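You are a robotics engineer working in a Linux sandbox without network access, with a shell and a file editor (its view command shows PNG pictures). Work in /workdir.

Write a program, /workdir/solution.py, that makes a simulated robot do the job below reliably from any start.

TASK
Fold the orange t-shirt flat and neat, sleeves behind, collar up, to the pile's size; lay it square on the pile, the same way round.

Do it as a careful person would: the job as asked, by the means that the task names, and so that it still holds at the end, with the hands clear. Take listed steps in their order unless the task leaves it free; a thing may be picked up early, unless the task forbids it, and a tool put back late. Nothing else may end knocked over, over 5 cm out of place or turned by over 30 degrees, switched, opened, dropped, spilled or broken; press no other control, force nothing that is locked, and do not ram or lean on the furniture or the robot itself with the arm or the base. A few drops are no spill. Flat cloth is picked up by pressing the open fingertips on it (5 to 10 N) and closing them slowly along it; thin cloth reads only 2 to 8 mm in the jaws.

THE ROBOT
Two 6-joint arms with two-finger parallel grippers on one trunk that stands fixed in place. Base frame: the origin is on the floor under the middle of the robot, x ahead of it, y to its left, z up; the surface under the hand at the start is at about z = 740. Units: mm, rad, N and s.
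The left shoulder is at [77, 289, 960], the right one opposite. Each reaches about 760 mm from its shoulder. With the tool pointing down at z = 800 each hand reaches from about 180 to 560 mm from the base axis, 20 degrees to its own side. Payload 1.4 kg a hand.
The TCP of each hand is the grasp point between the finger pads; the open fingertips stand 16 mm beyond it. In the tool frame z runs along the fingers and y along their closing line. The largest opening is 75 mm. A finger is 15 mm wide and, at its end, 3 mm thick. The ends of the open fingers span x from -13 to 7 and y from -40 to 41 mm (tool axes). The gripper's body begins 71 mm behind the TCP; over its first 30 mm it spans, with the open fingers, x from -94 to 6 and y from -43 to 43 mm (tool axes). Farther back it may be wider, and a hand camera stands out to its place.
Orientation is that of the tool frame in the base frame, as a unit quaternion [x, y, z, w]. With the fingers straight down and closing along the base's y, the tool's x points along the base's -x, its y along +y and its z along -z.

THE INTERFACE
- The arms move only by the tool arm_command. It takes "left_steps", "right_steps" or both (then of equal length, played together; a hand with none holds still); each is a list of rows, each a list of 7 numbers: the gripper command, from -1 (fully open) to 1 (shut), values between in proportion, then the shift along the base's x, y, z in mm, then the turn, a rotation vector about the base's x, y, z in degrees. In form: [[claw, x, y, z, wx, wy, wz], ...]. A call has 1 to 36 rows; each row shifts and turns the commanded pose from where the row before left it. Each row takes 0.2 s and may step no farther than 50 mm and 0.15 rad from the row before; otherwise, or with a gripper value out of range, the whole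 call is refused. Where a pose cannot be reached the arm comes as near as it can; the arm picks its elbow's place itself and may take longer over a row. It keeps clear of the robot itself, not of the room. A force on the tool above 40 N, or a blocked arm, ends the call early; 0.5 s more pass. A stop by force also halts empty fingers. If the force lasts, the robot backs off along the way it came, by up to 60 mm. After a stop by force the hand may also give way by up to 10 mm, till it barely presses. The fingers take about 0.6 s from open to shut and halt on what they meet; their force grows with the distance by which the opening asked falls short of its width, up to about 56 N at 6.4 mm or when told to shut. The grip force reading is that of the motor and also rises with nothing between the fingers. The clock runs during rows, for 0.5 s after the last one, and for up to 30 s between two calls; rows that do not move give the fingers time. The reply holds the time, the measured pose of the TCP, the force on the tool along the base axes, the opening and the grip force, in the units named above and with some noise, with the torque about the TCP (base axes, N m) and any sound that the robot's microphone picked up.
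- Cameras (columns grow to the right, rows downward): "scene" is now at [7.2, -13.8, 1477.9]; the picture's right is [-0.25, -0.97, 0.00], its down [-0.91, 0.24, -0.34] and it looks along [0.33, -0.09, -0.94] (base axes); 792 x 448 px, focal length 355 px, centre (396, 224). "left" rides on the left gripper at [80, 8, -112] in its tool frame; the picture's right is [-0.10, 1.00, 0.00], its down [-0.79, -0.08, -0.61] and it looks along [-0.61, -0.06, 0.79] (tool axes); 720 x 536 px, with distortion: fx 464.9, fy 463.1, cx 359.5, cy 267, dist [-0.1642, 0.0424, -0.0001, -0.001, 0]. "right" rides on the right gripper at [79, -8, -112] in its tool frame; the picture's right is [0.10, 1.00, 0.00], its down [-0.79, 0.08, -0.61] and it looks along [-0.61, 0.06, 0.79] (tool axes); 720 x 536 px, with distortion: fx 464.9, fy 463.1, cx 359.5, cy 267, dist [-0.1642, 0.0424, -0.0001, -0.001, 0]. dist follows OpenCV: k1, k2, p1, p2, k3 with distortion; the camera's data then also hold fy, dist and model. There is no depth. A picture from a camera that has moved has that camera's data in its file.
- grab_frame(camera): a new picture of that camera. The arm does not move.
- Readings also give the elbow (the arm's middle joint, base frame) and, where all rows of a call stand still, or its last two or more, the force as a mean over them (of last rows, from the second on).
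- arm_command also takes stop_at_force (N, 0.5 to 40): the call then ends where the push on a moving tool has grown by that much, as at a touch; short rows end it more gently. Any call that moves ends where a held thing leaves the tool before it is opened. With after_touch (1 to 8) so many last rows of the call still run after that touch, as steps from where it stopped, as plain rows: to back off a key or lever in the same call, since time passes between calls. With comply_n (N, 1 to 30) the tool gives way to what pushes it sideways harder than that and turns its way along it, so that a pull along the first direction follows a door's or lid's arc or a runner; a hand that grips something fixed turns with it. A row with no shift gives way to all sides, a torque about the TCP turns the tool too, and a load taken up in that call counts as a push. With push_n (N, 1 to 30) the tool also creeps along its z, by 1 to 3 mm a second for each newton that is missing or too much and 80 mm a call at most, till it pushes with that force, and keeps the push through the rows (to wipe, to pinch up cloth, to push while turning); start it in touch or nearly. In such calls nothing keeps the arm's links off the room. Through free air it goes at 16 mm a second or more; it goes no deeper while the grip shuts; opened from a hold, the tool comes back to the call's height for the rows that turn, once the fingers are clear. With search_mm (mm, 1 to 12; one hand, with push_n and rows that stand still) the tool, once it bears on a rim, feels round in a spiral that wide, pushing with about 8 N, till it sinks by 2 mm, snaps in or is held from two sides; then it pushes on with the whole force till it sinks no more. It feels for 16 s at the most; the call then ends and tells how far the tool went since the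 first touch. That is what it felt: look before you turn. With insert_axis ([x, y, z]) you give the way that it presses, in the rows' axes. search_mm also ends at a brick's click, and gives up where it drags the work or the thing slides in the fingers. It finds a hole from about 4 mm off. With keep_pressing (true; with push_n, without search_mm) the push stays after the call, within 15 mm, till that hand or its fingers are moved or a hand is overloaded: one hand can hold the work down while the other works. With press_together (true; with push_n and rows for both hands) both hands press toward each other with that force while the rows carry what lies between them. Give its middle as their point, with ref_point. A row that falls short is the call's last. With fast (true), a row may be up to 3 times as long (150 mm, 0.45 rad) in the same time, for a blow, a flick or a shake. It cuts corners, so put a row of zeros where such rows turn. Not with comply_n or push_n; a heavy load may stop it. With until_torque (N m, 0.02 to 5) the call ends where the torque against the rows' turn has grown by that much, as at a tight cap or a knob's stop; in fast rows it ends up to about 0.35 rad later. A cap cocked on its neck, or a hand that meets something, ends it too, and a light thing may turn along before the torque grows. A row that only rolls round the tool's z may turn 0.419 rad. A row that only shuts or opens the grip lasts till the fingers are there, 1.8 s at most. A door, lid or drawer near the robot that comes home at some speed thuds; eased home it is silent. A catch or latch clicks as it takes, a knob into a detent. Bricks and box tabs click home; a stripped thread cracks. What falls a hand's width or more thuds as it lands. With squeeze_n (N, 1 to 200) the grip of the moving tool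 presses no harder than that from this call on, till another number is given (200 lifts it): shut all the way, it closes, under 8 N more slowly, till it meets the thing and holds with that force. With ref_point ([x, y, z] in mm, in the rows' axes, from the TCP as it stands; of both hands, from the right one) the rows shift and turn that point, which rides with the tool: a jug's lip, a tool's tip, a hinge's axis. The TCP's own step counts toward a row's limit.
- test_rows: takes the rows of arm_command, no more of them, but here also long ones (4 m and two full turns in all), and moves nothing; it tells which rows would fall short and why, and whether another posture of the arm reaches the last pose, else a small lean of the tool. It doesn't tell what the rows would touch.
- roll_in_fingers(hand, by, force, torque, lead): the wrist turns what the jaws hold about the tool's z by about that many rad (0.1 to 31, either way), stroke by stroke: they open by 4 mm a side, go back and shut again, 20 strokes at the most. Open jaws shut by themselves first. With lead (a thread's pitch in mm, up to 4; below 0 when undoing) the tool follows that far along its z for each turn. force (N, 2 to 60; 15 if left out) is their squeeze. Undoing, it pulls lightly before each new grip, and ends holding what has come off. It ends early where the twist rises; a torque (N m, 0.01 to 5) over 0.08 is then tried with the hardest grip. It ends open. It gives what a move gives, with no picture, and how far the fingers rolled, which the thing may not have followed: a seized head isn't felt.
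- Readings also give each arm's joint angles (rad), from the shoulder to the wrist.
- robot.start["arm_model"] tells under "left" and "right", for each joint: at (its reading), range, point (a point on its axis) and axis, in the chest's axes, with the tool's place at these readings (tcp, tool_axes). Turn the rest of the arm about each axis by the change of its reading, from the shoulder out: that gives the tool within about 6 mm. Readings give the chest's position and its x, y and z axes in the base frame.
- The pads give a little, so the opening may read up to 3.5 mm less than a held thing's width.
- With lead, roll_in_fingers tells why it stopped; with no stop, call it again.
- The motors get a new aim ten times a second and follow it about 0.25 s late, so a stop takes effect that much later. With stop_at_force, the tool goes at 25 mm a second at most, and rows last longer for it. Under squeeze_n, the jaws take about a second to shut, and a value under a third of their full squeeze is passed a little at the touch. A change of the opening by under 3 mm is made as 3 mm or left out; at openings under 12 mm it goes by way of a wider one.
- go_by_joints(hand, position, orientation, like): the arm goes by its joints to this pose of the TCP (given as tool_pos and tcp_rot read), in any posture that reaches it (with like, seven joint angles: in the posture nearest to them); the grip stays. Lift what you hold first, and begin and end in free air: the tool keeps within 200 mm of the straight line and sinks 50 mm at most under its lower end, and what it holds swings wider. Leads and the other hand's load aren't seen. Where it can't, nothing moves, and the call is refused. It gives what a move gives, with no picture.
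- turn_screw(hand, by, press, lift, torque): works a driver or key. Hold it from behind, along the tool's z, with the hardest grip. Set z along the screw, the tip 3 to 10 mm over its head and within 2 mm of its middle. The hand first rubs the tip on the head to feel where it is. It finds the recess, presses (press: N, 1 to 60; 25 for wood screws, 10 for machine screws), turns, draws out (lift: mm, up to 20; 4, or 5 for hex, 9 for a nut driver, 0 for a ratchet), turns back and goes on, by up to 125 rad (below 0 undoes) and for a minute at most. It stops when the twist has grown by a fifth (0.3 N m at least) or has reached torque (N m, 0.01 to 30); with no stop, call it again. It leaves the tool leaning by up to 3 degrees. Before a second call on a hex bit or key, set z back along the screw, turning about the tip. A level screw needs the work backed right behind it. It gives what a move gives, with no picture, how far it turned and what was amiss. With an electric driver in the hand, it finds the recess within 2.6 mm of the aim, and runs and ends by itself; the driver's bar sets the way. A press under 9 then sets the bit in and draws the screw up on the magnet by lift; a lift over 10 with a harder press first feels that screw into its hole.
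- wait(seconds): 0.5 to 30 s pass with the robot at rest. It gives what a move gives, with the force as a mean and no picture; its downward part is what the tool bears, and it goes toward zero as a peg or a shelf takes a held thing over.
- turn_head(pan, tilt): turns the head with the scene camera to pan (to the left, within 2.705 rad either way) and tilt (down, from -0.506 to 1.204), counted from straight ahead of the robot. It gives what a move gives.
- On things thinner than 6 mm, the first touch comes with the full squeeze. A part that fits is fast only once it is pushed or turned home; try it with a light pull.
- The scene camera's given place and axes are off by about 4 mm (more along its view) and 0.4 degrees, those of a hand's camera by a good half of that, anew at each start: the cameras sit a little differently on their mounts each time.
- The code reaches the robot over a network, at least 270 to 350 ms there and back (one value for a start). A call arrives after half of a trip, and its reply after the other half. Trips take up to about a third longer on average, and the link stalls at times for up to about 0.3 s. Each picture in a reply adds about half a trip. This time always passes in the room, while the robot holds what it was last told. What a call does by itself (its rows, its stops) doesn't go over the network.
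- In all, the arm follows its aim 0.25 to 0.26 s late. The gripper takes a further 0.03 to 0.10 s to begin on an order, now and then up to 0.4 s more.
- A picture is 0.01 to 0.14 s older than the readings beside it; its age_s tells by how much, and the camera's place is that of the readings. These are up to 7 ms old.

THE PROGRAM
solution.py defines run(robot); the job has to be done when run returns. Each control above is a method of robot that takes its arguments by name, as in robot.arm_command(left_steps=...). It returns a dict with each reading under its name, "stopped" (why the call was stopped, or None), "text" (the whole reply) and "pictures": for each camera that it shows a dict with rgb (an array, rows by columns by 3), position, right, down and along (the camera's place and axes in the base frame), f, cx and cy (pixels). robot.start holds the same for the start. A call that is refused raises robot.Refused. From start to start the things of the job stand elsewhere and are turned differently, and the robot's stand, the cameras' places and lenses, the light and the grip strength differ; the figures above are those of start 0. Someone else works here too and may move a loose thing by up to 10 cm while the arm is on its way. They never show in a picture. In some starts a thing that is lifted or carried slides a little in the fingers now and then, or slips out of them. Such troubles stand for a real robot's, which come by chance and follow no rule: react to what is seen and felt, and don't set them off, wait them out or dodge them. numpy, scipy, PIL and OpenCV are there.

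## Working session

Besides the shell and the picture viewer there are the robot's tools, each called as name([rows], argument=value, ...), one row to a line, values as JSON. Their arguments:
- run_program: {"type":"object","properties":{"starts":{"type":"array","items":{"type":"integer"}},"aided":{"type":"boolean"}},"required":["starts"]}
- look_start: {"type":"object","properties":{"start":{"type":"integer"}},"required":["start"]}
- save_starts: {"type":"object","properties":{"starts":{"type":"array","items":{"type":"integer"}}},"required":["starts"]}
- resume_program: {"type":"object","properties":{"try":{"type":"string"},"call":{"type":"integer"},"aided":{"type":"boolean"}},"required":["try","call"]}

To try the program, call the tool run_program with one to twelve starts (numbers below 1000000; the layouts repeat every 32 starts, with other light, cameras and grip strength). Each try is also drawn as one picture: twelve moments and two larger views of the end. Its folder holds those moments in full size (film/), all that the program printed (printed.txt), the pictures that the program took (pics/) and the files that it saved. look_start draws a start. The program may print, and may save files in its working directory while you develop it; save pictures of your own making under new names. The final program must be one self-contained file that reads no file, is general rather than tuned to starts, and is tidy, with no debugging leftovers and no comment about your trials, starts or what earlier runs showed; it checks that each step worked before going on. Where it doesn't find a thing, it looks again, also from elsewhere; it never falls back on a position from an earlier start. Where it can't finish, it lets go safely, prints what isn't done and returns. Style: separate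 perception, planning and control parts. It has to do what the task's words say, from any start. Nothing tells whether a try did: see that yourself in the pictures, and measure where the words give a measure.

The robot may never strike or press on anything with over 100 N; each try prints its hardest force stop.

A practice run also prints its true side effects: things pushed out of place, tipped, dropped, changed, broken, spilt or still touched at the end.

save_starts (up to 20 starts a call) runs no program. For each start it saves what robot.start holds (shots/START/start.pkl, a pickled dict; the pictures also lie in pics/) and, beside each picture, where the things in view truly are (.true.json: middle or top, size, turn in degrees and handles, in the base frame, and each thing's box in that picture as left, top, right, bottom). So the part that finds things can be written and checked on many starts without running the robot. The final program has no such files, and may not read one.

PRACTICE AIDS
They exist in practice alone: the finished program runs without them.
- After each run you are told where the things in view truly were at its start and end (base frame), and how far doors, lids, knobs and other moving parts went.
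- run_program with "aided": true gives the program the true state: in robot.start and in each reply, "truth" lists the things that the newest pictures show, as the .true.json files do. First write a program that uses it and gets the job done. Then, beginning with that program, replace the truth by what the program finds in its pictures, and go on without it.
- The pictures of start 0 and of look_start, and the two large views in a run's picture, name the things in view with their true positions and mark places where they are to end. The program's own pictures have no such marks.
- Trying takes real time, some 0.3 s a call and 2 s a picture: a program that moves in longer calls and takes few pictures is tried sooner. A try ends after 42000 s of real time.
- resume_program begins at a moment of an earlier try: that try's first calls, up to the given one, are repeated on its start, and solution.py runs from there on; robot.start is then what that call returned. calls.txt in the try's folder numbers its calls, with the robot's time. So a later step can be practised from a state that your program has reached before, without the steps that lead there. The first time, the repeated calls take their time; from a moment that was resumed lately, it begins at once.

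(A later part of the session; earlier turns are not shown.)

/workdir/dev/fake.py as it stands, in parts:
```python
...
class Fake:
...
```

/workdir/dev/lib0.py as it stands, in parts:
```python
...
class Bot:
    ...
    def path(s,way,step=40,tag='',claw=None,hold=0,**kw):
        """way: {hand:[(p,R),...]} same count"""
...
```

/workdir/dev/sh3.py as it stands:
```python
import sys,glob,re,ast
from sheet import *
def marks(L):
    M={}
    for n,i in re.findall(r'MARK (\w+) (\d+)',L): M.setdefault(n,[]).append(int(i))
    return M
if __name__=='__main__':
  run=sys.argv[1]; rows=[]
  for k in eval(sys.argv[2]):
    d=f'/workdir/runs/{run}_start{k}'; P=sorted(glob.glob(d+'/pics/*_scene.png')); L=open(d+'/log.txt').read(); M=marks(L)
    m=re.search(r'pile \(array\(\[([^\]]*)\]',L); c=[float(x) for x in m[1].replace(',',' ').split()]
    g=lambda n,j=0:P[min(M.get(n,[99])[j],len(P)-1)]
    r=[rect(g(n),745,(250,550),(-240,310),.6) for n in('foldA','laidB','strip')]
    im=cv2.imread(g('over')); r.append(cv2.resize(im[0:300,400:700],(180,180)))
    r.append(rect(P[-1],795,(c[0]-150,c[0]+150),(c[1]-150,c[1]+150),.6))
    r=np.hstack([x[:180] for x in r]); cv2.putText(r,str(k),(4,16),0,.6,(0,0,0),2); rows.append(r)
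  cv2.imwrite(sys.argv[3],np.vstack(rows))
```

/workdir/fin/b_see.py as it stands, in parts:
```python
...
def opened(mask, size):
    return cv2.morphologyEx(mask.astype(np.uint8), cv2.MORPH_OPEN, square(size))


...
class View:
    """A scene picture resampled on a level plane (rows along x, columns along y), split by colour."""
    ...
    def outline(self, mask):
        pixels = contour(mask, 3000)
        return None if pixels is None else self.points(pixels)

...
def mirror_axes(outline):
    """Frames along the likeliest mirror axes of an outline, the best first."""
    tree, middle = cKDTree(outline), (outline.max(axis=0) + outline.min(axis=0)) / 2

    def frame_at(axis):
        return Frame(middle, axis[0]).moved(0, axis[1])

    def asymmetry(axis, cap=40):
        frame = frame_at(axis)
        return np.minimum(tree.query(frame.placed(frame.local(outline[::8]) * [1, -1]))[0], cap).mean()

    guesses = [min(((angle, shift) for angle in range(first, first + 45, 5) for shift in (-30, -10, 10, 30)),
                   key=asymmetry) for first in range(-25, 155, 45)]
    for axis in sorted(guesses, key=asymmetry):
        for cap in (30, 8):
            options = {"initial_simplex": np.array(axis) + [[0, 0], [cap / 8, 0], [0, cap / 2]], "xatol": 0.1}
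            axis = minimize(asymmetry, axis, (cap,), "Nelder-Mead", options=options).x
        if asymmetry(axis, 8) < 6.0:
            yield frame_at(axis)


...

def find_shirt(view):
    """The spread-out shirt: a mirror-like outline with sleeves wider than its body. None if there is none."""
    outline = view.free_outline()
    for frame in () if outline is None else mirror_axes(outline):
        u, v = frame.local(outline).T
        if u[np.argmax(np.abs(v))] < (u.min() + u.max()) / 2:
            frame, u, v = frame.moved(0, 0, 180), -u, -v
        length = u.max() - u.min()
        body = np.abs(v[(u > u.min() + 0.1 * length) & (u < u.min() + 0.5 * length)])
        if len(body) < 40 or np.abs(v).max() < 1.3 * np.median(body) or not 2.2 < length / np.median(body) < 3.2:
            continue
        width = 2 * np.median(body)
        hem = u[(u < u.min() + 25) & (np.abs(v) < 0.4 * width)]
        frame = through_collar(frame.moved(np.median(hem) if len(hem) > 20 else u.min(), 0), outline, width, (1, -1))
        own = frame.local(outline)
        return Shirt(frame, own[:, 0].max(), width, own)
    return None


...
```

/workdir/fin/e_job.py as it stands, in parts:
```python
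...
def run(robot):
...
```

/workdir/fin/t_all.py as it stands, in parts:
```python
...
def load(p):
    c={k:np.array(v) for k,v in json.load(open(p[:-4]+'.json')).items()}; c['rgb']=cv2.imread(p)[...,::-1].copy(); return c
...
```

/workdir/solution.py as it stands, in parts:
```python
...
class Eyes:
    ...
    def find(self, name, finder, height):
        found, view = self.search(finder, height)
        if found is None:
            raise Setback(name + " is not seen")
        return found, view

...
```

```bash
                          for hand, spot in spots.items()})

    def rise(self, hands, heights):
        self.go({hand: [Key(at_height(self.aim[hand].tip, height)) for height in heights] for hand in hands})

    def stroke(self, hand, spot, shift, force, tilt):
        """Keys that press the open fingertips on the spot and shut them slowly, the hand moving by shift meanwhile.

        The aim is tipped against the way the soft arm gives. It bobs a little, since a row that stands still
        would wait for the fingers.
        """
        arm = self.arms[hand]
        sink, outward = arm.sink(spot.tip, force), Frame(arm.base, arm.heading(spot.tip))
        tool = turn(outward.v, 0.095 * sink - 0.08 * shift @ outward.u) @ spot.tool @ turn([1, 0, 0], tilt)
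        low = spot.tip + (self.aim[hand].tip - self.pose(hand)[0]) * [0.6, 0.6, 0.0] - sink * UP
        openings = [spot.opening, *np.arange(spot.opening - 7, 9, -7), 0.0, 0.0, 0.0]
        return [Key(low, tool, spot.opening, 11.0)] + [
            Key(low + shift * (1 - opening / spot.opening) - 1.2 * (-1) ** i * UP, tool, opening)
            for i, opening in enumerate(openings)]

    def pinch(self, spots, shift, force, wanted, least):
        """Pinches up the cloth till the jaws read the wanted thickness of all its plies, or in the end the least.

        A hand that misses a ply strokes the cloth smooth again and tries another tilt.
        """
        for tilt, enough in zip(PINCH_TILTS, np.linspace(wanted, least, len(PINCH_TILTS))):
            if not self.hover(spots, way=45.0):
                continue
            strokes = {hand: self.stroke(hand, spot, shift, force, tilt) for hand, spot in spots.items()}
            self.move({hand: keys[:1] for hand, keys in strokes.items()})
            self.move({hand: keys[1:] for hand, keys in strokes.items()})
            spots = {hand: spot for hand, spot in spots.items() if not enough <= self.width(hand) < 16}
            if not spots:
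                return
            self.move({hand: strokes[hand][:0:-1] + [spot._replace(tip=spot.tip + 20 * UP, step=15.0)]
                       for hand, spot in spots.items()})
        raise Setback("the cloth could not be pinched up")

    def release(self, hands, sweep, opening=30.0):
        """Opens the fingers and lifts them off; each hand sweeps its tuck of cloth flat on the way."""
        keys = {}
        for hand in hands:
            tip = self.aim[hand].tip.copy()
            tip[2] = max(tip[2], self.pose(hand)[0][2] - 6)
            keys[hand] = [Key(tip + part * sweep + height * UP, None, opening)
                          for part, height in ((0.1, 1.5), (0.4, 3), (0.7, 5), (0.9, 12), (1, 25), (1, 50), (1, 98))]
        self.go(keys)

    def park(self, hands=HANDS):
        """Takes the hands out of the camera's view of the table."""
        ways = {"left": at_height((380, 340), 150), "right": at_height((320, -330), 190)}
        places = {"left": Key(at_height((280, 490), 160), pointing_down(-45), None, 50.0),
                  "right": Key(at_height((215, -490), 210), pointing_down(20), None, 50.0)}
        self.go({hand: [Key(ways[hand], pointing_down(np.clip(yaw_of(self.aim[hand].tool), -70, 70)), None, 50.0),
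                        places[hand]] for hand in hands})
        for hand in self.unsure.intersection(hands):
            self.adopt(hand)
        self.unsure.difference_update(hands)

    def withdraw(self):
        """Lowers and lets go of whatever the hands hold, and takes them away."""
        for hand in filter(self.holds, HANDS):
            self.rise([hand], [min(self.aim[hand].tip[2] - TABLE_Z, PILE_HEIGHT + 20)])
            self.release([hand], np.zeros(3))
        low = [hand for hand in HANDS if self.aim[hand].tip[2] < TABLE_Z + 90]
        if low:
            self.rise(low, [110])
        self.park()


EOF
cat > e_job.py <<'EOF'
# ---------------------------------------------------------------- the job

TRIES = 3
TOLERANCE = 25.0        # of the folded shirt's size and edges


class Job:
    """The steps of the job. Each begins with a look and ends with one that checks it."""

    def __init__(self, robot):
        self.eyes = Eyes(robot)
        self.hands = Hands(robot)
        self.arms = self.hands.arms
        self.bias = {hand: np.zeros(2) for hand in HANDS}
        self.shirt = self.pile = self.pile_view = None

    def do(self):
        """Folds the shirt and lays it on the pile; returns what is measured of it there."""
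        self.hands.park()
        self.persist(self.fold_first_side, "the shirt is not folded")
        self.persist(self.fold_second_side, "only one side of the shirt is folded")
        self.persist(self.lay_on_pile, "the shirt is not folded in half and laid on the pile")
        return self.persist(self.measure, "the shirt is not known to lie neatly on the pile")

    def persist(self, step, undone):
        setbacks = []
        for _ in range(TRIES):
            try:
                return step()
            except Setback as setback:
                setbacks.append(str(setback))
                self.hands.withdraw()
        raise Unfinished(f"{undone} ({'; '.join(dict.fromkeys(setbacks))})")

    def see_pile(self):
        self.pile, self.pile_view = self.eyes.find("the pile", find_pile, PILE_HEIGHT - 8)
        if abs(self.pile.frame.angle) > 70:
            raise Setback("the pile is turned too far for the hand to lay the shirt the same way round")

    def see_shirt(self):
        self.shirt, view = self.eyes.find("the spread-out shirt", find_shirt, 2)
        return view

    def see_half_folded(self):
        return self.eyes.find("the shirt with one side folded", lambda view: find_half_folded(view, self.shirt), 4)

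    def see_strip(self):
        return self.eyes.find("the shirt with both sides folded", lambda view: find_strip(view, self.shirt), 8)

    def expect_still(self, view):
        if self.eyes.has_moved(view, "orange"):
            raise Setback("the shirt was moved")

    def for_hand(self, hand, frame):
        """A frame from the scene view, where this hand finds it."""
        return Frame(frame.origin[:2] + self.bias[hand], frame.angle)

    def sight(self, spots, view, outline, across=None):
        """Hovers over the spots and renews the hands' biases from the cloth's edge (a straight one: across it)."""
        self.hands.hover(spots, height=25.0)
        self.expect_still(view)
        for hand, spot in spots.items():
            for again in (False, True):
                if again:
                    self.hands.hover({hand: spot}, way=45.0, height=45.0)
                bias = hand_bias(self.eyes.picture(hand), max(view.height, 3), self.hands.pose(hand)[0], outline,
                                 self.bias[hand])
                if bias is not None:
                    change = bias - self.bias[hand]
                    self.bias[hand] += change if across is None else across * (change @ across)
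                    break

    def place_shirt(self):
        """Slides the shirt to where both hands reach its sides; returns the view of it there."""
        view = self.see_shirt()
        goal = work_place(view.near_edge(), self.pile)
        for _ in range(TRIES):
            if lies_at(self.shirt, goal):
                return view
            keys = plan_turn(self.arms, self.shirt, goal)
            if self.hands.hover({hand: own[0]._replace(tip=at_height(own[0].tip, 0)) for hand, own in keys.items()}):
                self.expect_still(view)
                self.hands.go(keys)
            self.hands.rise(HANDS, (2, 20, 95))
            self.hands.park()
            view = self.see_shirt()
        if not lies_at(self.shirt, goal):
            raise Setback("the shirt could not be slid round")
        return view

    def fold_side(self, view, frame, outline, side, lines, ways):
        """Folds the side at +v (side 1) or at -v (side -1) under."""
        def spots(points):
            return {hand: side_spot(self.arms[hand], hand, self.for_hand(hand, frame), u, side * v)
                    for hand, (u, v) in points.items()}

        length, inward = self.shirt.length, -side * frame.v
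        self.sight(spots({"left": (length - 35, 72), "right": (32, self.shirt.width / 2 - 25)}), view, outline)
        grips = spots({hand: (SIDE_GRIPS[hand] * length, lines[hand]) for hand in HANDS})
        self.hands.pinch(grips, 20 * inward, force=9.0, wanted=2.45, least=2.45)
        keys = plan_side_fold({hand: self.hands.pose(hand)[0] for hand in HANDS},
                              {hand: grips[hand].tool for hand in HANDS}, inward, ways)
        if not self.hands.go(keys, holding=True):
            self.hands.go({hand: own[-1:] for hand, own in keys.items()})
        self.hands.release(HANDS, -18 * inward)
        self.hands.park()

    def fold_first_side(self):
        self.see_pile()
        view, shirt = self.place_shirt(), self.shirt
        self.fold_side(view, shirt.frame, shirt.frame.placed(shirt.outline), 1, *plan_first_side(shirt, self.pile))
        self.see_half_folded()

    def fold_second_side(self):
        half, view = self.see_half_folded()
        self.fold_side(view, half.frame, half.outline, -1, *plan_second_side(self.shirt, self.pile, half.fold))
        self.see_strip()

    def pick_up(self, strip, view):
        """Lifts the strip by its middle, so that it hangs doubled; returns the tool's axes and the hanging length."""
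        u, v = half_line(strip)
        frame = self.for_hand("right", strip.frame)
        tool = self.arms["right"].level_tool(frame(u, 0, 2), frame.angle - 90)
        self.sight({"right": Key(frame(u, strip.width / 2 - 35, 8), tool, HALF_OPENING)}, view, strip.outline,
                   across=frame.v[:2])
        spot = Key(self.for_hand("right", strip.frame)(u, v, 2), tool, HALF_OPENING)
        self.hands.pinch({"right": spot}, np.zeros(3), force=10.0, wanted=7.1, least=5.6)
        grip, hanging = self.hands.pose("right")[0], strip.length - u - 33
        self.hands.carry("right", [Key(at_height(grip, 40), tool, None, 25.0),
                                   Key(at_height(grip, hanging + 95) + 15 * frame.u, tool, None, 35.0)])
        return tool, hanging

    def bring_over_pile(self, tool, hanging):
        """Carries the hanging shirt over the pile's far end; returns the frame in the pile's middle and the plan."""
        for _ in range(TRIES):
            centre = self.pile.frame.moved(self.pile.length / 2, 0)
            laying = Laying(self.arms["right"], self.for_hand("right", centre), tool, hanging)
            self.hands.carry("right", [laying.above(0.0)])
            if not self.eyes.has_moved(self.pile_view, "blue"):
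                return centre, laying
            self.hands.carry("right", [laying.aside()])
            self.see_pile()
        raise Setback("the pile does not stay in its place")

    def lay_on_pile(self):
        """Draws the shirt over the pile, and anew with a correction while it is seen to lie askew."""
        self.see_pile()
        strip, view = self.see_strip()
        centre, laying = self.bring_over_pile(*self.pick_up(strip, view))
        far = near = 0.0
        for attempt in range(TRIES):
            if attempt:
                self.hands.carry("right", laying.lift(near) + [laying.above(far)])
            self.hands.carry("right", laying.draw(far, near))
            draped, _ = self.eyes.search(lambda seen: find_draped(seen, centre, laying.grip, strip), PILE_HEIGHT + 14)
            reach, collar, fold = draped or Draped(self.pile.length / 2 + 20, 0.0, 0.0)
            near -= float(np.clip(fold, -20, 20))
            if abs(collar) < 9 and abs(fold) < 15:
                break
            far -= float(np.clip(collar, -35, 35))
        self.hands.go({"right": [laying.set_down(reach - self.pile.length / 2 - 2, near)]})
        self.hands.release(["right"], -30 * centre.u, opening=36.0)
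        self.hands.park(["right"])

    def measure(self):
        pile = self.pile
        package, _ = self.eyes.find(
            "the folded shirt", lambda view: find_oblong(view.outline(view.orange), pile.frame.angle), PILE_HEIGHT + 20)
        misses = edge_misses(package, pile)
        longer, wider = misses[:2] + misses[2:]
        found = (f"against the pile its length differs by {longer:.0f} mm, its width by {wider:.0f} mm, its edges by "
                 f"up to {np.abs(misses).max():.0f} mm and its direction by "
                 f"{wrapped(package.frame.angle - pile.frame.angle):.0f} degrees")
        if max(abs(longer), abs(wider), *np.abs(misses)) > TOLERANCE:
            raise Unfinished("the shirt does not lie neatly on the pile: " + found)
        return found


def run(robot):
    job = Job(robot)
    try:
        print("The shirt is folded and lies on the pile:", job.do())
    except Unfinished as unfinished:
        print("Not done:", unfinished)
    except robot.Refused as refusal:
        print("Not done: the folding was broken off, as the robot refused a call:", refusal)
        with contextlib.suppress(robot.Refused):
            job.hands.withdraw()
EOF
sed -i 's/^import math$/import contextlib\nimport math/' a_head.py
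cat > build.sh <<'EOF'
cd /workdir/fin; cat a_head.py b_see.py c_plan.py d_ctl.py e_job.py > /workdir/solution.py; awk 'length>120{print FILENAME": "FNR" too long"}' /workdir/solution.py; python -m pyflakes /workdir/solution.py 2>/dev/null; wc -l /workdir/solution.py
EOF
bash build.sh
cat > t_all.py <<'EOF'
import sys,glob,json,time,numpy as np,cv2
sys.path[:0]=['/workdir','/workdir/dev']
from solution import *
from sh3 import marks
np.set_printoptions(precision=0,suppress=True,linewidth=200)
def load(p):
    c={k:np.array(v) for k,v in json.load(open(p[:-4]+'.json')).items()}; c['rgb']=cv2.imread(p)[...,::-1].copy(); return c
if __name__=='__main__':
  for d in sorted(sum((glob.glob(f'/workdir/runs/{r}_start*') for r in sys.argv[1:]),[])):
    M=marks(open(d+'/log.txt').read()); P=sorted(glob.glob(d+'/pics/*_scene.png')); L=lambda n:load(P[M[n][-1]])
    if 'end' not in M: print(d,'no end'); continue
    v=View(load(P[1]),34); pile=find_pile(v); cc=[round(collar_contrast(v,find_oblong(v.outline(v.blue),a)),3) for a in(0,180)]
    v=View(load(P[1]),2); s0=find_shirt(v); goal=work_place(v.near_edge(),pile)
    s=find_shirt(View(L('rotated'),2)); va=View(L('foldA'),4); h=find_half_folded(va,s); vs=View(L('strip'),8); st=find_strip(vs,s)
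    neg=[find_shirt(va) is None,find_half_folded(View(L('rotated'),4),s) is None,find_strip(View(L('foldA'),8),s) is None,find_half_folded(View(L('strip'),4),s) is None, find_shirt(vs) is None]
    pv=View(L('strip'),34); p2=find_pile(pv); ch=View(L('over'),34).change(pv,'blue')
    v=View(L('end'),62); pk=find_oblong(v.outline(v.orange),p2.frame.angle); m=edge_misses(pk,p2)
    print(d[14:],'a%.0f'%pile.frame.angle,*cc,'at',int(lies_at(s0,goal)),int(lies_at(s,goal)),'%.0f'%np.linalg.norm(s.frame.origin-goal.origin),'half',h and np.polyval(h.fold,[400,26]),'strip',st and (np.r_[st.middle,st.chest,st.centre]),''.join(map(str,map(int,neg))),'ch',ch,'miss',m,m[:2]+m[2:])
EOF
python t_all.py 019 020 021
```

```text
1017 /workdir/solution.py
019_start15 a-5 0.122 0.006 at 0 1 6 half [91. 56.] strip [ 82. -81.  87. -89.  -0.] 01111 ch 0.0 miss [-1. -8.  2.  8.] [ 1. -0.]
019_start18 a-22 0.126 0.008 at 0 1 20 half [96. 64.] strip [ 75. -75.  87. -84.  -2.] 01111 ch 0.0 miss [ 9.  5.  6. 36.] [16. 42.]
019_start20 a24 0.135 0.009 at 0 1 4 half [87. 79.] strip [ 80. -79.  85. -92.  -5.] 01111 ch 0.0 miss [12.  3. -5.  4.] [7. 7.]
019_start21 a-12 0.122 0.004 at 0 1 5 half [90. 71.] strip [ 75. -74.  86. -92.  -7.] 01111 ch 0.0 miss [ 8.  9. 13. -2.] [21.  6.]
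019_start23 a-12 0.109 0.007 at 0 1 40 half [101.  64.] strip [ 85. -84.  87. -84. -11.] 01111 ch 0.0 miss [13.  4.  1. -1.] [13.  2.]
019_start26 a15 0.086 0.017 at 0 1 12 half [86. 68.] strip [ 70. -71.  85. -81.  -6.] 01111 ch 0.0 miss [-3. -5. 10.  6.] [8. 1.]
019_start27 a-3 0.112 0.014 at 0 1 8 half [91. 71.] strip [ 84. -83.  93. -92.  -7.] 01111 ch 0.0 miss [10. 10.  8.  7.] [18. 17.]
019_start28 a9 0.135 0.011 at 0 1 11 half [83. 80.] strip [ 83. -84.  87. -89.  -7.] 01111 ch 0.0 miss [-0.  7.  9.  6.] [ 8. 12.]
019_start30 a-3 0.115 0.008 at 0 1 17 half [92. 70.] strip [ 80. -77.  83. -86.  -4.] 01111 ch 0.0 miss [10.  1.  9. -3.] [18. -2.]
019_start31 a15 0.099 0.005 at 0 1 24 half [80. 72.] strip [ 84. -82.  82. -91.  -6.] 01111 ch 0.0 miss [ 8.  3. 17. 25.] [25. 28.]
019_start41 a-28 0.108 0.012 at 0 1 12 half [78. 72.] strip [ 84. -82.  87. -93.  -4.] 01111 ch 0.0 miss [22. -5. 10.  8.] [32.  3.]
019_start46 a-24 0.101 0.015 at 0 1 45 half [89. 57.] strip [ 82. -82.  87. -87.   4.] 01111 ch 0.0 miss [-2. 15. 10.  1.] [ 8. 16.]
020_start13 a5 0.138 0.015 at 0 1 16 half [90. 63.] strip [ 78. -77.  86. -84. -11.] 01111 ch 0.0 miss [ 2. -1. 12. 17.] [13. 16.]
020_start18 a-22 0.129 0.007 at 0 1 20 half [90. 63.] strip [ 77. -76.  86. -80.  -6.] 01111 ch 0.0 miss [ 7.  0. -3.  9.] [ 4. 10.]
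020_start21 a-12 0.124 0.005 at 0 1 6 half [90. 52.] strip [ 76. -76.  86. -85.  -7.] 01111 ch 0.0 miss [-4. -3. 13. 11.] [9. 8.]
020_start23 a-12 0.11 0.006 at 0 1 40 half [90. 53.] strip [ 85. -84.  97. -95. -19.] 11111 ch 0.0 miss [18. 11.  1. 47.] [19. 58.]
020_start26 a15 0.093 0.015 at 0 1 11 half [83. 67.] strip [ 75. -75.  83. -84.  -9.] 01111 ch 0.0 miss [ 2. -4.  5. -6.] [  7. -10.]
020_start28 a9 0.122 0.012 at 0 1 10 half [86. 76.] strip [ 79. -79.  86. -85. -12.] 01111 ch 0.0 miss [ 7. -2.  1.  6.] [8. 4.]
020_start30 a-3 0.113 0.008 at 0 1 18 half [93. 73.] strip [ 81. -80.  83. -82. -22.] 01111 ch 0.0 miss [ -0. -10.  10.  18.] [10.  8.]
020_start31 a15 0.1 0.008 at 0 1 24 half [79. 68.] strip [ 79. -80.  95. -87.  -7.] 01111 ch 0.0 miss [-3.  7.  8.  6.] [ 5. 13.]
020_start32 a0 0.12 0.01 at 0 1 22 half [84. 38.] strip [ 77. -74.  78. -89.  -7.] 01111 ch 0.0 miss [ 14. -15.   6.   4.] [ 20. -11.]
020_start37 a-16 0.123 0.003 at 0 1 24 half [93. 61.] strip [ 81. -79.  84. -84.  -9.] 01111 ch 0.0 miss [30. -9.  8. -4.] [ 38. -12.]
020_start41 a-29 0.109 0.014 at 0 1 11 half [81. 64.] strip [ 78. -77.  87. -94.  -2.] 01111 ch 0.0 miss [ 5. -3. -2. 16.] [ 3. 13.]
020_start48 a13 0.12 0.007 at 0 1 16 half [89. 56.] strip [ 82. -82.  86. -85.  -5.] 01111 ch 0.0 miss [ 4. -1.  7. 21.] [10. 20.]
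021_start18 a-22 0.128 0.007 at 0 1 21 half [86. 55.] strip [ 78. -78.  89. -85.  -8.] 01111 ch 0.0 miss [10.  6. -6.  5.] [ 4. 11.]
021_start21 a-12 0.122 0.004 at 0 1 5 half [83. 60.] strip [ 75. -75.  87. -85.  -6.] 01111 ch 0.0 miss [ 4. -4.  7. 15.] [10. 11.]
021_start23 a-12 0.109 0.007 at 0 1 38 half [87. 57.] strip [ 74. -72.  84. -87.  -2.] 01111 ch 0.0 miss [ 4. -1.  0.  8.] [4. 7.]
021_start27 a-3 0.116 0.014 at 0 1 9 half [83. 73.] strip [ 79. -78.  88. -89.  -9.] 01111 ch 0.0 miss [ 9. -3. -3. 14.] [ 6. 11.]
021_start28 a9 0.119 0.01 at 0 1 8 half [86. 78.] strip [ 76. -76.  87. -83. -10.] 01111 ch 0.0 miss [ 7. -3.  4. -3.] [10. -5.]
021_start30 a-3 0.11 0.009 at 0 1 17 half [87. 68.] strip [ 76. -74.  84. -87.  -5.] 01111 ch 0.0 miss [ 2. -6.  9.  4.] [10. -2.]
021_start31 a15 0.098 0.009 at 0 1 24 half [76. 66.] strip [ 77. -77.  93. -89.  -1.] 01111 ch 0.0 miss [2. 7. 6. 9.] [ 8. 15.]
021_start32 a1 0.12 0.01 at 0 1 21 half [80. 66.] strip [ 79. -78.  87. -88.  -2.] 01111 ch 0.0 miss [-7. -3. 14. 10.] [7. 7.]
021_start37 a-16 0.12 0.002 at 0 1 26 half [93. 60.] strip [ 81. -79.  87. -88.  -4.] 01111 ch 0.0 miss [ 9.  0. -2.  2.] [7. 2.]
021_start41 a-28 0.119 0.014 at 0 1 11 half [83. 61.] strip [ 77. -76.  86. -92.   2.] 01111 ch 0.0 miss [ 16. -10.  11.  14.] [28.  5.]
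021_start46 a-24 0.099 0.015 at 0 1 44 half [83. 56.] strip [ 80. -79.  89. -90.   2.] 01111 ch 0.0 miss [4. 8. 4. 1.] [ 8. 10.]
021_start48 a13 0.117 0.01 at 0 1 15 half [85. 58.] strip [ 72. -70.  83. -82.  -4.] 01111 ch 0.0 miss [ 4.  1.  8. -5.] [12. -3.]
```

```bash
cd /workdir/fin && cat > t_neg.py <<'EOF'
from t_all import *
def asym(s):
    o=s.outline; return np.minimum(cKDTree(o).query(o[::8]*[1,-1])[0],8).mean()
R={0:[],1:[],2:[]}
for d in sorted(glob.glob('/workdir/runs/01[4-9]_start*')+glob.glob('/workdir/runs/02*_start*')):
    M=marks(open(d+'/log.txt').read()); P=sorted(glob.glob(d+'/pics/*_scene.png'))
    if 'foldA' not in M or 'rotated' not in M or len(P)<=M['foldA'][-1]: continue
    for i,p in enumerate((P[1],P[M['rotated'][-1]],P[M['foldA'][-1]])):
        s=find_shirt(View(load(p),2))
        R[i].append([asym(s),s.length,s.width,s.length/s.width,s.outline[:,1].max(),-s.outline[:,1].min()] if s else [np.nan]*6)
np.set_printoptions(precision=2)
for i in R: a=np.array(R[i]); print(i,len(a),np.isnan(a[:,0]).sum()); print(np.nanpercentile(a,[0,5,50,95,100],axis=0))
EOF
python t_neg.py
```

```text
0 83 0
[[  0.87 427.88 327.08   1.29 253.12 252.  ]
 [  0.93 441.14 328.46   1.34 255.16 253.29]
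 [  1.22 448.6  332.45   1.35 257.42 257.95]
 [  1.66 456.26 336.49   1.36 261.88 262.21]
 [  1.98 461.39 339.01   1.36 263.2  263.27]]
1 83 0
[[  1.5  435.35 325.73   1.3  171.28 252.6 ]
 [  1.85 436.85 326.12   1.32 199.86 252.99]
 [  3.64 442.26 331.5    1.33 223.79 256.74]
 [  5.28 449.65 337.42   1.35 237.81 263.32]
 [  5.51 452.15 340.     1.36 241.74 268.  ]]
2 83 6
[[  4.79 326.1  272.08   1.06 216.17 222.45]
 [  4.88 330.09 284.61   1.11 220.81 223.36]
 [  5.24 343.16 297.15   1.15 225.9  227.92]
 [  6.28 356.35 311.6    1.21 233.22 233.27]
 [  6.81 379.32 337.16   1.24 239.53 235.57]]
```

```bash
cd /workdir/fin && python - <<'EOF'
s=open('b_see.py').read()
s=s.replace("if asymmetry(axis, 8) < 6.0:","if asymmetry(axis, 8) < 7.0:")
s=s.replace('''def find_shirt(view):
    """The spread-out shirt: a mirror-like outline with sleeves wider than its body. None if there is none."""
''','''def find_shirt(view, known):
    """The spread-out shirt: a mirror-like outline with sleeves wider than its body, as long as a known one. Or None."""
''')
s=s.replace('''        if len(body) < 40 or np.abs(v).max() < 1.3 * np.median(body) or not 2.2 < length / np.median(body) < 3.2:
            continue
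        width = 2 * np.median(body)
''','''        if len(body) < 40 or known and abs(length / known.length - 1) > 0.1:
            continue
        width = 2 * np.median(body)
        if np.abs(v).max() < 0.65 * width or length < 1.1 * width:
            continue
''')
open('b_see.py','w').write(s)
s=open('e_job.py').read()
s=s.replace('self.eyes.find("the spread-out shirt", find_shirt, 2)','self.eyes.find("the spread-out shirt", lambda view: find_shirt(view, self.shirt), 2)')
open('e_job.py','w').write(s)
s=open('t_neg.py').read()
s=s.replace("s=find_shirt(View(load(p),2))","s=find_shirt(View(load(p),2),k if i else None); k=k if i else s").replace("R={0","k=None; R={0")
open('t_neg.py','w').write(s)
s=open('t_all.py').read()
s=s.replace("s0=find_shirt(v)","s0=find_shirt(v,None)").replace("find_shirt(View(L('rotated'),2))","find_shirt(View(L('rotated'),2),s0)").replace("find_shirt(va)","find_shirt(va,s)").replace("find_shirt(vs)","find_shirt(vs,s)")
open('t_all.py','w').write(s)
EOF
bash build.sh; python t_neg.py 2>&1 | grep -v Warn
cat > fake3.py <<'EOF'
# replays an earlier run's pictures by step against the kinematic stand-in
import sys,glob,inspect
sys.path[:0]=['/workdir','/workdir/dev']
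from fake import *
import solution as S
from sh3 import marks
class F3(Fake):
    def __init__(s,run,k):
        Fake.__init__(s,k%32); s.d=f'/workdir/runs/{run}_start{k}/'; s.M=marks(open(s.d+'log.txt').read()); s.P=sorted(glob.glob(s.d+'pics/*_scene.png')); s.phase=None; s.calls=0
    def arm_command(s,**k):
        names=[f.function for f in inspect.stack()]; s.calls+=1
        if 'place_shirt' in names and 'park' in names: s.phase='rotated'
        if 'release' in names: s.phase={'rotated':'foldA','foldA':'strip'}.get(s.phase,'end')
        if 'bring_over_pile' in names: s.phase='over'
        if 'lay_on_pile' in names and 'carry' in names and s.phase=='over' and 'bring_over_pile' not in names: s.phase='lay'
        o=Fake.arm_command(s,**k); o['text']=''; return o
    def grab_frame(s,camera):
        s.pic=(s.P[s.M[s.phase][-1] if s.phase else 1] if camera=='scene' else sorted(glob.glob(s.d+'pics/*_right.png'))[1])[:-4]
        return Fake.grab_frame(s,camera)
for a in sys.argv[2:]:
    f=F3(sys.argv[1],int(a)); S.run(f); print(a,'time',round(f.st['time']),'calls',f.calls)
EOF
python fake3.py 021 18 23 41 2>&1 | tail -30
```

```text
1019 /workdir/solution.py
0 83 0
[[  0.87 427.88 327.08   1.29 253.12 252.  ]
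 [  0.93 441.14 328.46   1.34 255.16 253.29]
 [  1.22 448.6  332.45   1.35 257.42 257.95]
 [  1.66 456.26 336.49   1.36 261.88 262.21]
 [  1.98 461.39 339.01   1.36 263.2  263.27]]
1 83 0
[[  1.5  421.85 325.73   1.15 171.28 239.47]
 [  1.85 436.49 326.12   1.31 200.6  252.97]
 [  3.64 442.24 331.5    1.33 224.74 256.62]
 [  5.37 449.51 337.63   1.35 237.81 263.24]
 [  6.02 451.32 368.4    1.35 241.74 268.  ]]
2 83 0
[[  4.63 436.56 203.77   1.57 114.72 176.7 ]
 [  5.16 440.51 231.23   1.73 116.14 180.02]
 [  6.23 446.78 244.27   1.82 127.07 228.59]
 [  6.54 454.63 257.58   1.95 171.46 235.73]
 [  6.84 460.89 284.29   2.14 183.37 241.98]]
The shirt is folded and lies on the pile: against the pile its length differs by 4 mm, its width by 11 mm, its edges by up to 10 mm and its direction by -2 degrees
18 time 94 calls 30
The shirt is folded and lies on the pile: against the pile its length differs by 4 mm, its width by 7 mm, its edges by up to 8 mm and its direction by 2 degrees
23 time 99 calls 31
Not done: the shirt does not lie neatly on the pile: against the pile its length differs by 28 mm, its width by 5 mm, its edges by up to 16 mm and its direction by 6 degrees
41 time 96 calls 32
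```

```bash
cd /workdir/fin && python - <<'EOF'
s=open('b_see.py').read()
s=s.replace("as long as a known one. Or None.","as large as a known one. Or None.".replace("as large as a known one","sized as a known one"))
s=s.replace('''        if len(body) < 40 or known and abs(length / known.length - 1) > 0.1:
            continue
        width = 2 * np.median(body)
        if np.abs(v).max() < 0.65 * width or length < 1.1 * width:
            continue
''','''        if len(body) < 40:
            continue
        width = 2 * np.median(body)
        if np.abs(v).max() < 0.65 * width or length < 1.1 * width:
            continue
        if known and max(abs(length / known.length - 1), abs(width / known.width - 1)) > 0.075:
            continue
''')
open('b_see.py','w').write(s)
EOF
bash build.sh; python t_neg.py 2>&1 | grep -v Warn
```

```text
1021 /workdir/solution.py
  return fnb._ureduce(a,
0 83 0
[[  0.87 427.88 327.08   1.29 253.12 252.  ]
 [  0.93 441.14 328.46   1.34 255.16 253.29]
 [  1.22 448.6  332.45   1.35 257.42 257.95]
 [  1.66 456.26 336.49   1.36 261.88 262.21]
 [  1.98 461.39 339.01   1.36 263.2  263.27]]
1 83 0
[[  1.5  435.35 325.73   1.3  171.28 252.6 ]
 [  1.85 436.85 326.12   1.32 199.86 252.99]
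 [  3.64 442.26 331.5    1.33 223.79 256.74]
 [  5.28 449.65 337.42   1.35 237.81 263.32]
 [  5.51 452.15 340.     1.36 241.74 268.  ]]
2 83 83
[[nan nan nan nan nan nan]
 [nan nan nan nan nan nan]
 [nan nan nan nan nan nan]
 [nan nan nan nan nan nan]
 [nan nan nan nan nan nan]]
```

run_program(starts=[64,65,66,67,68,69,70,71,72,73,74,75], aided=false)

```text
start 64: the program ran to its end; ended at 38 s after 20 calls; force stops 0; side effects: none; picture: runs/022_start64/film.png
truly, at the start (base frame, mm): orange t-shirt middle [464.0, -24.0, 742.0], its own corners (two of the hem, then the upper outer ends) [[212.0, 110.0, 742.0], [257.0, -220.0, 742.0], [612.0, -259.0, 743.0], [544.0, 241.0, 743.0]], the middle of its top edge [665.0, 3.0, 742.0], 100% lying open; folded blue t-shirt middle [303.0, -463.0, 771.0], turned -90.0 degrees; folded white t-shirt middle [302.0, -461.0, 750.0], turned -92.0 degrees
truly, at the end (base frame, mm): orange t-shirt middle [464.0, -24.0, 742.0], its own corners (two of the hem, then the upper outer ends) [[212.0, 110.0, 742.0], [257.0, -220.0, 742.0], [612.0, -259.0, 743.0], [544.0, 241.0, 743.0]], the middle of its top edge [665.0, 3.0, 742.0], 100% lying open; folded blue t-shirt middle [303.0, -463.0, 771.0], turned -90.0 degrees; folded white t-shirt middle [302.0, -461.0, 750.0], turned -92.0 degrees
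Not done: the shirt is not folded (the shirt was moved)

start 65: the program ran to its end; ended at 98 s after 50 calls; force stops 0; side effects: none; picture: runs/022_start65/film.png
truly, at the start (base frame, mm): orange t-shirt middle [482.0, 81.0, 742.0], its own corners (two of the hem, then the upper outer ends) [[282.0, 284.0, 742.0], [226.0, -45.0, 742.0], [553.0, -187.0, 743.0], [637.0, 310.0, 743.0]], the middle of its top edge [682.0, 47.0, 742.0], 100% lying open; folded blue t-shirt middle [368.0, -380.0, 771.0], turned -91.0 degrees; folded white t-shirt middle [366.0, -378.0, 750.0], turned -94.0 degrees
truly, at the end (base frame, mm): orange t-shirt middle [354.0, -383.0, 796.0], its own corners (two of the hem, then the upper outer ends) [[431.0, -412.0, 796.0], [428.0, -377.0, 790.0], [421.0, -323.0, 800.0], [420.0, -438.0, 799.0]], the middle of its top edge [469.0, -399.0, 783.0], 25% lying open; folded blue t-shirt middle [368.0, -380.0, 771.0], turned -91.0 degrees; folded white t-shirt middle [366.0, -378.0, 750.0], turned -94.0 degrees
The shirt is folded and lies on the pile: against the pile its length differs by 15 mm, its width by 11 mm, its edges by up to 13 mm and its direction by 1 degrees

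start 66: the program ran to its end; ended at 38 s after 20 calls; force stops 0; side effects: none; picture: runs/022_start66/film.png
truly, at the start (base frame, mm): orange t-shirt middle [510.0, 138.0, 742.0], its own corners (two of the hem, then the upper outer ends) [[286.0, 314.0, 742.0], [272.0, -19.0, 742.0], [614.0, -120.0, 743.0], [636.0, 385.0, 743.0]], the middle of its top edge [713.0, 129.0, 742.0], 100% lying open; folded blue t-shirt middle [395.0, -276.0, 771.0], turned -75.0 degrees; folded white t-shirt middle [394.0, -267.0, 750.0], turned -78.0 degrees
truly, at the end (base frame, mm): orange t-shirt middle [510.0, 138.0, 742.0], its own corners (two of the hem, then the upper outer ends) [[286.0, 314.0, 742.0], [272.0, -19.0, 742.0], [614.0, -120.0, 743.0], [636.0, 385.0, 743.0]], the middle of its top edge [713.0, 129.0, 742.0], 100% lying open; folded blue t-shirt middle [395.0, -276.0, 771.0], turned -75.0 degrees; folded white t-shirt middle [394.0, -267.0, 750.0], turned -78.0 degrees
Not done: the shirt is not folded (the shirt was moved)

start 67: the program ran to its end; ended at 115 s after 58 calls; force stops 0; side effects: none; picture: runs/022_start67/film.png
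truly, at the start (base frame, mm): orange t-shirt middle [537.0, 82.0, 742.0], its own corners (two of the hem, then the upper outer ends) [[312.0, 257.0, 742.0], [299.0, -75.0, 742.0], [642.0, -175.0, 743.0], [662.0, 329.0, 743.0]], the middle of its top edge [740.0, 74.0, 742.0], 100% lying open; folded blue t-shirt middle [407.0, -243.0, 771.0], turned -99.0 degrees; folded white t-shirt middle [405.0, -245.0, 750.0], turned -101.0 degrees
truly, at the end (base frame, mm): orange t-shirt middle [413.0, -236.0, 797.0], its own corners (two of the hem, then the upper outer ends) [[498.0, -261.0, 796.0], [496.0, -238.0, 792.0], [473.0, -177.0, 796.0], [477.0, -292.0, 799.0]], the middle of its top edge [529.0, -257.0, 810.0], 24% lying open; folded blue t-shirt middle [407.0, -243.0, 771.0], turned -99.0 degrees; folded white t-shirt middle [405.0, -245.0, 750.0], turned -101.0 degrees
Not done: the shirt does not lie neatly on the pile: against the pile its length differs by 16 mm, its width by -11 mm, its edges by up to 28 mm and its direction by 5 degrees

start 68: the program ran to its end; ended at 35 s after 20 calls; force stops 0; side effects: none; picture: runs/022_start68/film.png
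truly, at the start (base frame, mm): orange t-shirt middle [424.0, 20.0, 742.0], its own corners (two of the hem, then the upper outer ends) [[199.0, 194.0, 742.0], [187.0, -139.0, 742.0], [530.0, -237.0, 743.0], [548.0, 268.0, 743.0]], the middle of its top edge [627.0, 12.0, 742.0], 100% lying open; folded blue t-shirt middle [435.0, -399.0, 771.0], turned -93.0 degrees; folded white t-shirt middle [433.0, -399.0, 750.0], turned -95.0 degrees
truly, at the end (base frame, mm): orange t-shirt middle [424.0, 20.0, 742.0], its own corners (two of the hem, then the upper outer ends) [[199.0, 194.0, 742.0], [187.0, -139.0, 742.0], [530.0, -237.0, 743.0], [548.0, 268.0, 743.0]], the middle of its top edge [627.0, 12.0, 742.0], 100% lying open; folded blue t-shirt middle [435.0, -399.0, 771.0], turned -93.0 degrees; folded white t-shirt middle [433.0, -399.0, 750.0], turned -95.0 degrees
Not done: the shirt is not folded (the shirt was moved)

start 69: the program ran to its end; ended at 107 s after 57 calls; force stops 0; side effects: none; picture: runs/022_start69/film.png
truly, at the start (base frame, mm): orange t-shirt middle [489.0, 18.0, 742.0], its own corners (two of the hem, then the upper outer ends) [[230.0, 138.0, 742.0], [293.0, -189.0, 742.0], [649.0, -208.0, 743.0], [554.0, 287.0, 743.0]], the middle of its top edge [688.0, 56.0, 742.0], 100% lying open; folded blue t-shirt middle [482.0, -393.0, 771.0], turned -107.0 degrees; folded white t-shirt middle [480.0, -389.0, 750.0], turned -110.0 degrees
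truly, at the end (base frame, mm): orange t-shirt middle [469.0, -388.0, 798.0], its own corners (two of the hem, then the upper outer ends) [[564.0, -406.0, 794.0], [559.0, -413.0, 792.0], [531.0, -335.0, 803.0], [519.0, -461.0, 796.0]], the middle of its top edge [567.0, -431.0, 788.0], 24% lying open; folded blue t-shirt middle [482.0, -393.0, 771.0], turned -107.0 degrees; folded white t-shirt middle [480.0, -389.0, 750.0], turned -110.0 degrees
The shirt is folded and lies on the pile: against the pile its length differs by 7 mm, its width by -6 mm, its edges by up to 10 mm and its direction by 1 degrees

start 70: the program ran to its end; ended at 38 s after 20 calls; force stops 0; side effects: none; picture: runs/022_start70/film.png
truly, at the start (base frame, mm): orange t-shirt middle [462.0, 21.0, 742.0], its own corners (two of the hem, then the upper outer ends) [[221.0, 173.0, 742.0], [241.0, -159.0, 742.0], [592.0, -224.0, 743.0], [561.0, 280.0, 743.0]], the middle of its top edge [665.0, 33.0, 742.0], 100% lying open; folded blue t-shirt middle [299.0, -353.0, 771.0], turned -94.0 degrees; folded white t-shirt middle [297.0, -354.0, 750.0], turned -96.0 degrees
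truly, at the end (base frame, mm): orange t-shirt middle [462.0, 21.0, 742.0], its own corners (two of the hem, then the upper outer ends) [[221.0, 173.0, 742.0], [241.0, -159.0, 742.0], [592.0, -224.0, 743.0], [561.0, 280.0, 743.0]], the middle of its top edge [665.0, 33.0, 742.0], 100% lying open; folded blue t-shirt middle [299.0, -353.0, 771.0], turned -94.0 degrees; folded white t-shirt middle [297.0, -354.0, 750.0], turned -96.0 degrees
Not done: the shirt is not folded (the shirt was moved)

start 71: the program ran to its end; ended at 124 s after 58 calls; force stops 0; side effects: none; picture: runs/022_start71/film.png
truly, at the start (base frame, mm): orange t-shirt middle [489.0, 106.0, 742.0], its own corners (two of the hem, then the upper outer ends) [[250.0, 262.0, 742.0], [265.0, -71.0, 742.0], [615.0, -141.0, 743.0], [593.0, 363.0, 743.0]], the middle of its top edge [692.0, 115.0, 742.0], 100% lying open
truly, at the end (base frame, mm): orange t-shirt middle [505.0, -360.0, 798.0], its own corners (two of the hem, then the upper outer ends) [[563.0, -375.0, 797.0], [577.0, -372.0, 787.0], [569.0, -319.0, 796.0], [573.0, -414.0, 789.0]], the middle of its top edge [622.0, -388.0, 783.0], 27% lying open; folded blue t-shirt middle [515.0, -362.0, 771.0], turned -98.0 degrees; folded white t-shirt middle [513.0, -364.0, 750.0], turned -101.0 degrees
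The shirt is folded and lies on the pile: against the pile its length differs by 8 mm, its width by 12 mm, its edges by up to 10 mm and its direction by 4 degrees

start 72: the program ran to its end; ended at 126 s after 61 calls; force stops 0; side effects: none; picture: runs/022_start72/film.png
truly, at the start (base frame, mm): orange t-shirt middle [496.0, -72.0, 742.0], its own corners (two of the hem, then the upper outer ends) [[284.0, 119.0, 742.0], [248.0, -212.0, 742.0], [582.0, -335.0, 743.0], [638.0, 166.0, 743.0]], the middle of its top edge [698.0, -94.0, 742.0], 100% lying open; folded blue t-shirt middle [443.0, -500.0, 771.0], turned -113.0 degrees; folded white t-shirt middle [441.0, -492.0, 750.0], turned -116.0 degrees
truly, at the end (base frame, mm): orange t-shirt middle [440.0, -493.0, 796.0], its own corners (two of the hem, then the upper outer ends) [[510.0, -541.0, 791.0], [509.0, -540.0, 786.0], [523.0, -463.0, 791.0], [471.0, -557.0, 798.0]], the middle of its top edge [544.0, -543.0, 783.0], 27% lying open; folded blue t-shirt middle [443.0, -500.0, 771.0], turned -113.0 degrees; folded white t-shirt middle [441.0, -492.0, 750.0], turned -116.0 degrees
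The shirt is folded and lies on the pile: against the pile its length differs by 10 mm, its width by 11 mm, its edges by up to 16 mm and its direction by -1 degrees

start 73: the program ran to its end; ended at 121 s after 58 calls; force stops 0; side effects: none; picture: runs/022_start73/film.png
truly, at the start (base frame, mm): orange t-shirt middle [452.0, 33.0, 742.0], its own corners (two of the hem, then the upper outer ends) [[216.0, 192.0, 742.0], [226.0, -141.0, 742.0], [575.0, -216.0, 743.0], [559.0, 289.0, 743.0]], the middle of its top edge [655.0, 39.0, 742.0], 100% lying open; folded blue t-shirt middle [343.0, -400.0, 771.0], turned -120.0 degrees; folded white t-shirt middle [342.0, -392.0, 750.0], turned -122.0 degrees
truly, at the end (base frame, mm): orange t-shirt middle [332.0, -389.0, 797.0], its own corners (two of the hem, then the upper outer ends) [[401.0, -445.0, 798.0], [408.0, -421.0, 798.0], [406.0, -374.0, 799.0], [388.0, -414.0, 801.0]], the middle of its top edge [432.0, -444.0, 794.0], 25% lying open; folded blue t-shirt middle [343.0, -400.0, 771.0], turned -120.0 degrees; folded white t-shirt middle [342.0, -392.0, 750.0], turned -122.0 degrees
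truly, parts that move: washing machine start button slides from 0 (shut) to 2 (open) mm: -0 at the start, -0 to -0 on the way, -0 at the end
The shirt is folded and lies on the pile: against the pile its length differs by 7 mm, its width by -7 mm, its edges by up to 14 mm and its direction by -2 degrees

start 74: the program ran to its end; ended at 37 s after 20 calls; force stops 0; side effects: none; picture: runs/022_start74/film.png
truly, at the start (base frame, mm): orange t-shirt middle [451.0, 2.0, 742.0], its own corners (two of the hem, then the upper outer ends) [[274.0, 226.0, 742.0], [182.0, -94.0, 742.0], [492.0, -272.0, 743.0], [631.0, 213.0, 743.0]], the middle of its top edge [646.0, -54.0, 742.0], 100% lying open; folded blue t-shirt middle [342.0, -426.0, 771.0], turned -82.0 degrees; folded white t-shirt middle [342.0, -418.0, 750.0], turned -85.0 degrees
truly, at the end (base frame, mm): orange t-shirt middle [451.0, 2.0, 742.0], its own corners (two of the hem, then the upper outer ends) [[274.0, 226.0, 742.0], [182.0, -94.0, 742.0], [492.0, -272.0, 743.0], [631.0, 213.0, 743.0]], the middle of its top edge [646.0, -54.0, 742.0], 100% lying open; folded blue t-shirt middle [342.0, -426.0, 771.0], turned -82.0 degrees; folded white t-shirt middle [342.0, -418.0, 750.0], turned -85.0 degrees
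Not done: the shirt is not folded (the shirt was moved)

start 75: the program ran to its end; ended at 153 s after 73 calls; force stops 0; side effects: none; picture: runs/022_start75/film.png
truly, at the start (base frame, mm): orange t-shirt middle [578.0, 107.0, 742.0], its own corners (two of the hem, then the upper outer ends) [[324.0, 236.0, 742.0], [374.0, -93.0, 742.0], [730.0, -125.0, 743.0], [654.0, 373.0, 743.0]], the middle of its top edge [779.0, 137.0, 742.0], 100% lying open; folded blue t-shirt middle [503.0, -341.0, 771.0], turned -77.0 degrees; folded white t-shirt middle [502.0, -332.0, 750.0], turned -80.0 degrees
truly, at the end (base frame, mm): orange t-shirt middle [504.0, -343.0, 798.0], its own corners (two of the hem, then the upper outer ends) [[610.0, -339.0, 788.0], [592.0, -337.0, 792.0], [553.0, -301.0, 797.0], [553.0, -391.0, 795.0]], the middle of its top edge [603.0, -305.0, 794.0], 24% lying open; folded blue t-shirt middle [503.0, -341.0, 771.0], turned -77.0 degrees; folded white t-shirt middle [502.0, -332.0, 750.0], turned -80.0 degrees
The shirt is folded and lies on the pile: against the pile its length differs by -0 mm, its width by 11 mm, its edges by up to 10 mm and its direction by -1 degrees
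```

```bash
cd /workdir/fin && cat > t_ch.py <<'EOF'
from t_all import *
ims=[]
for k in (64,66,68,70,74,75):
    P=sorted(glob.glob(f'/workdir/runs/022_start{k}/pics/*_scene.png'))
    a,b=View(load(P[2]),2),View(load(P[3]),2)
    cov=opened(b.orange&a.table,5)>0; bar=opened(a.orange&b.table,5)>0
    print(k,cov.sum()*4,bar.sum()*4, b.image[bar].mean(0) if bar.any() else '', b.image[b.table].mean(0))
    im=b.image.copy(); im[cov]=(255,0,255); im[bar]=(255,0,0); ims.append(im[::-1,::-1,::-1][40:,60:520].astype('u1'))
cv2.imwrite('/tmp/a.png',np.vstack([np.hstack(ims[:3]),np.hstack(ims[3:])]))
EOF
python t_ch.py; cd ../dev; python sh4.py "[('022',k,-1,795) for k in (65,67,69,71,72,73,75)]" /tmp/s2.png
```

```text
64 7348 0  [122. 151. 120.]
66 4712 1728 [149. 174. 134.] [126. 149. 112.]
68 1960 0  [117. 145. 114.]
70 7216 0  [164. 196. 150.]
74 4812 0  [151. 181. 145.]
75 468 0  [122. 154. 125.]
```

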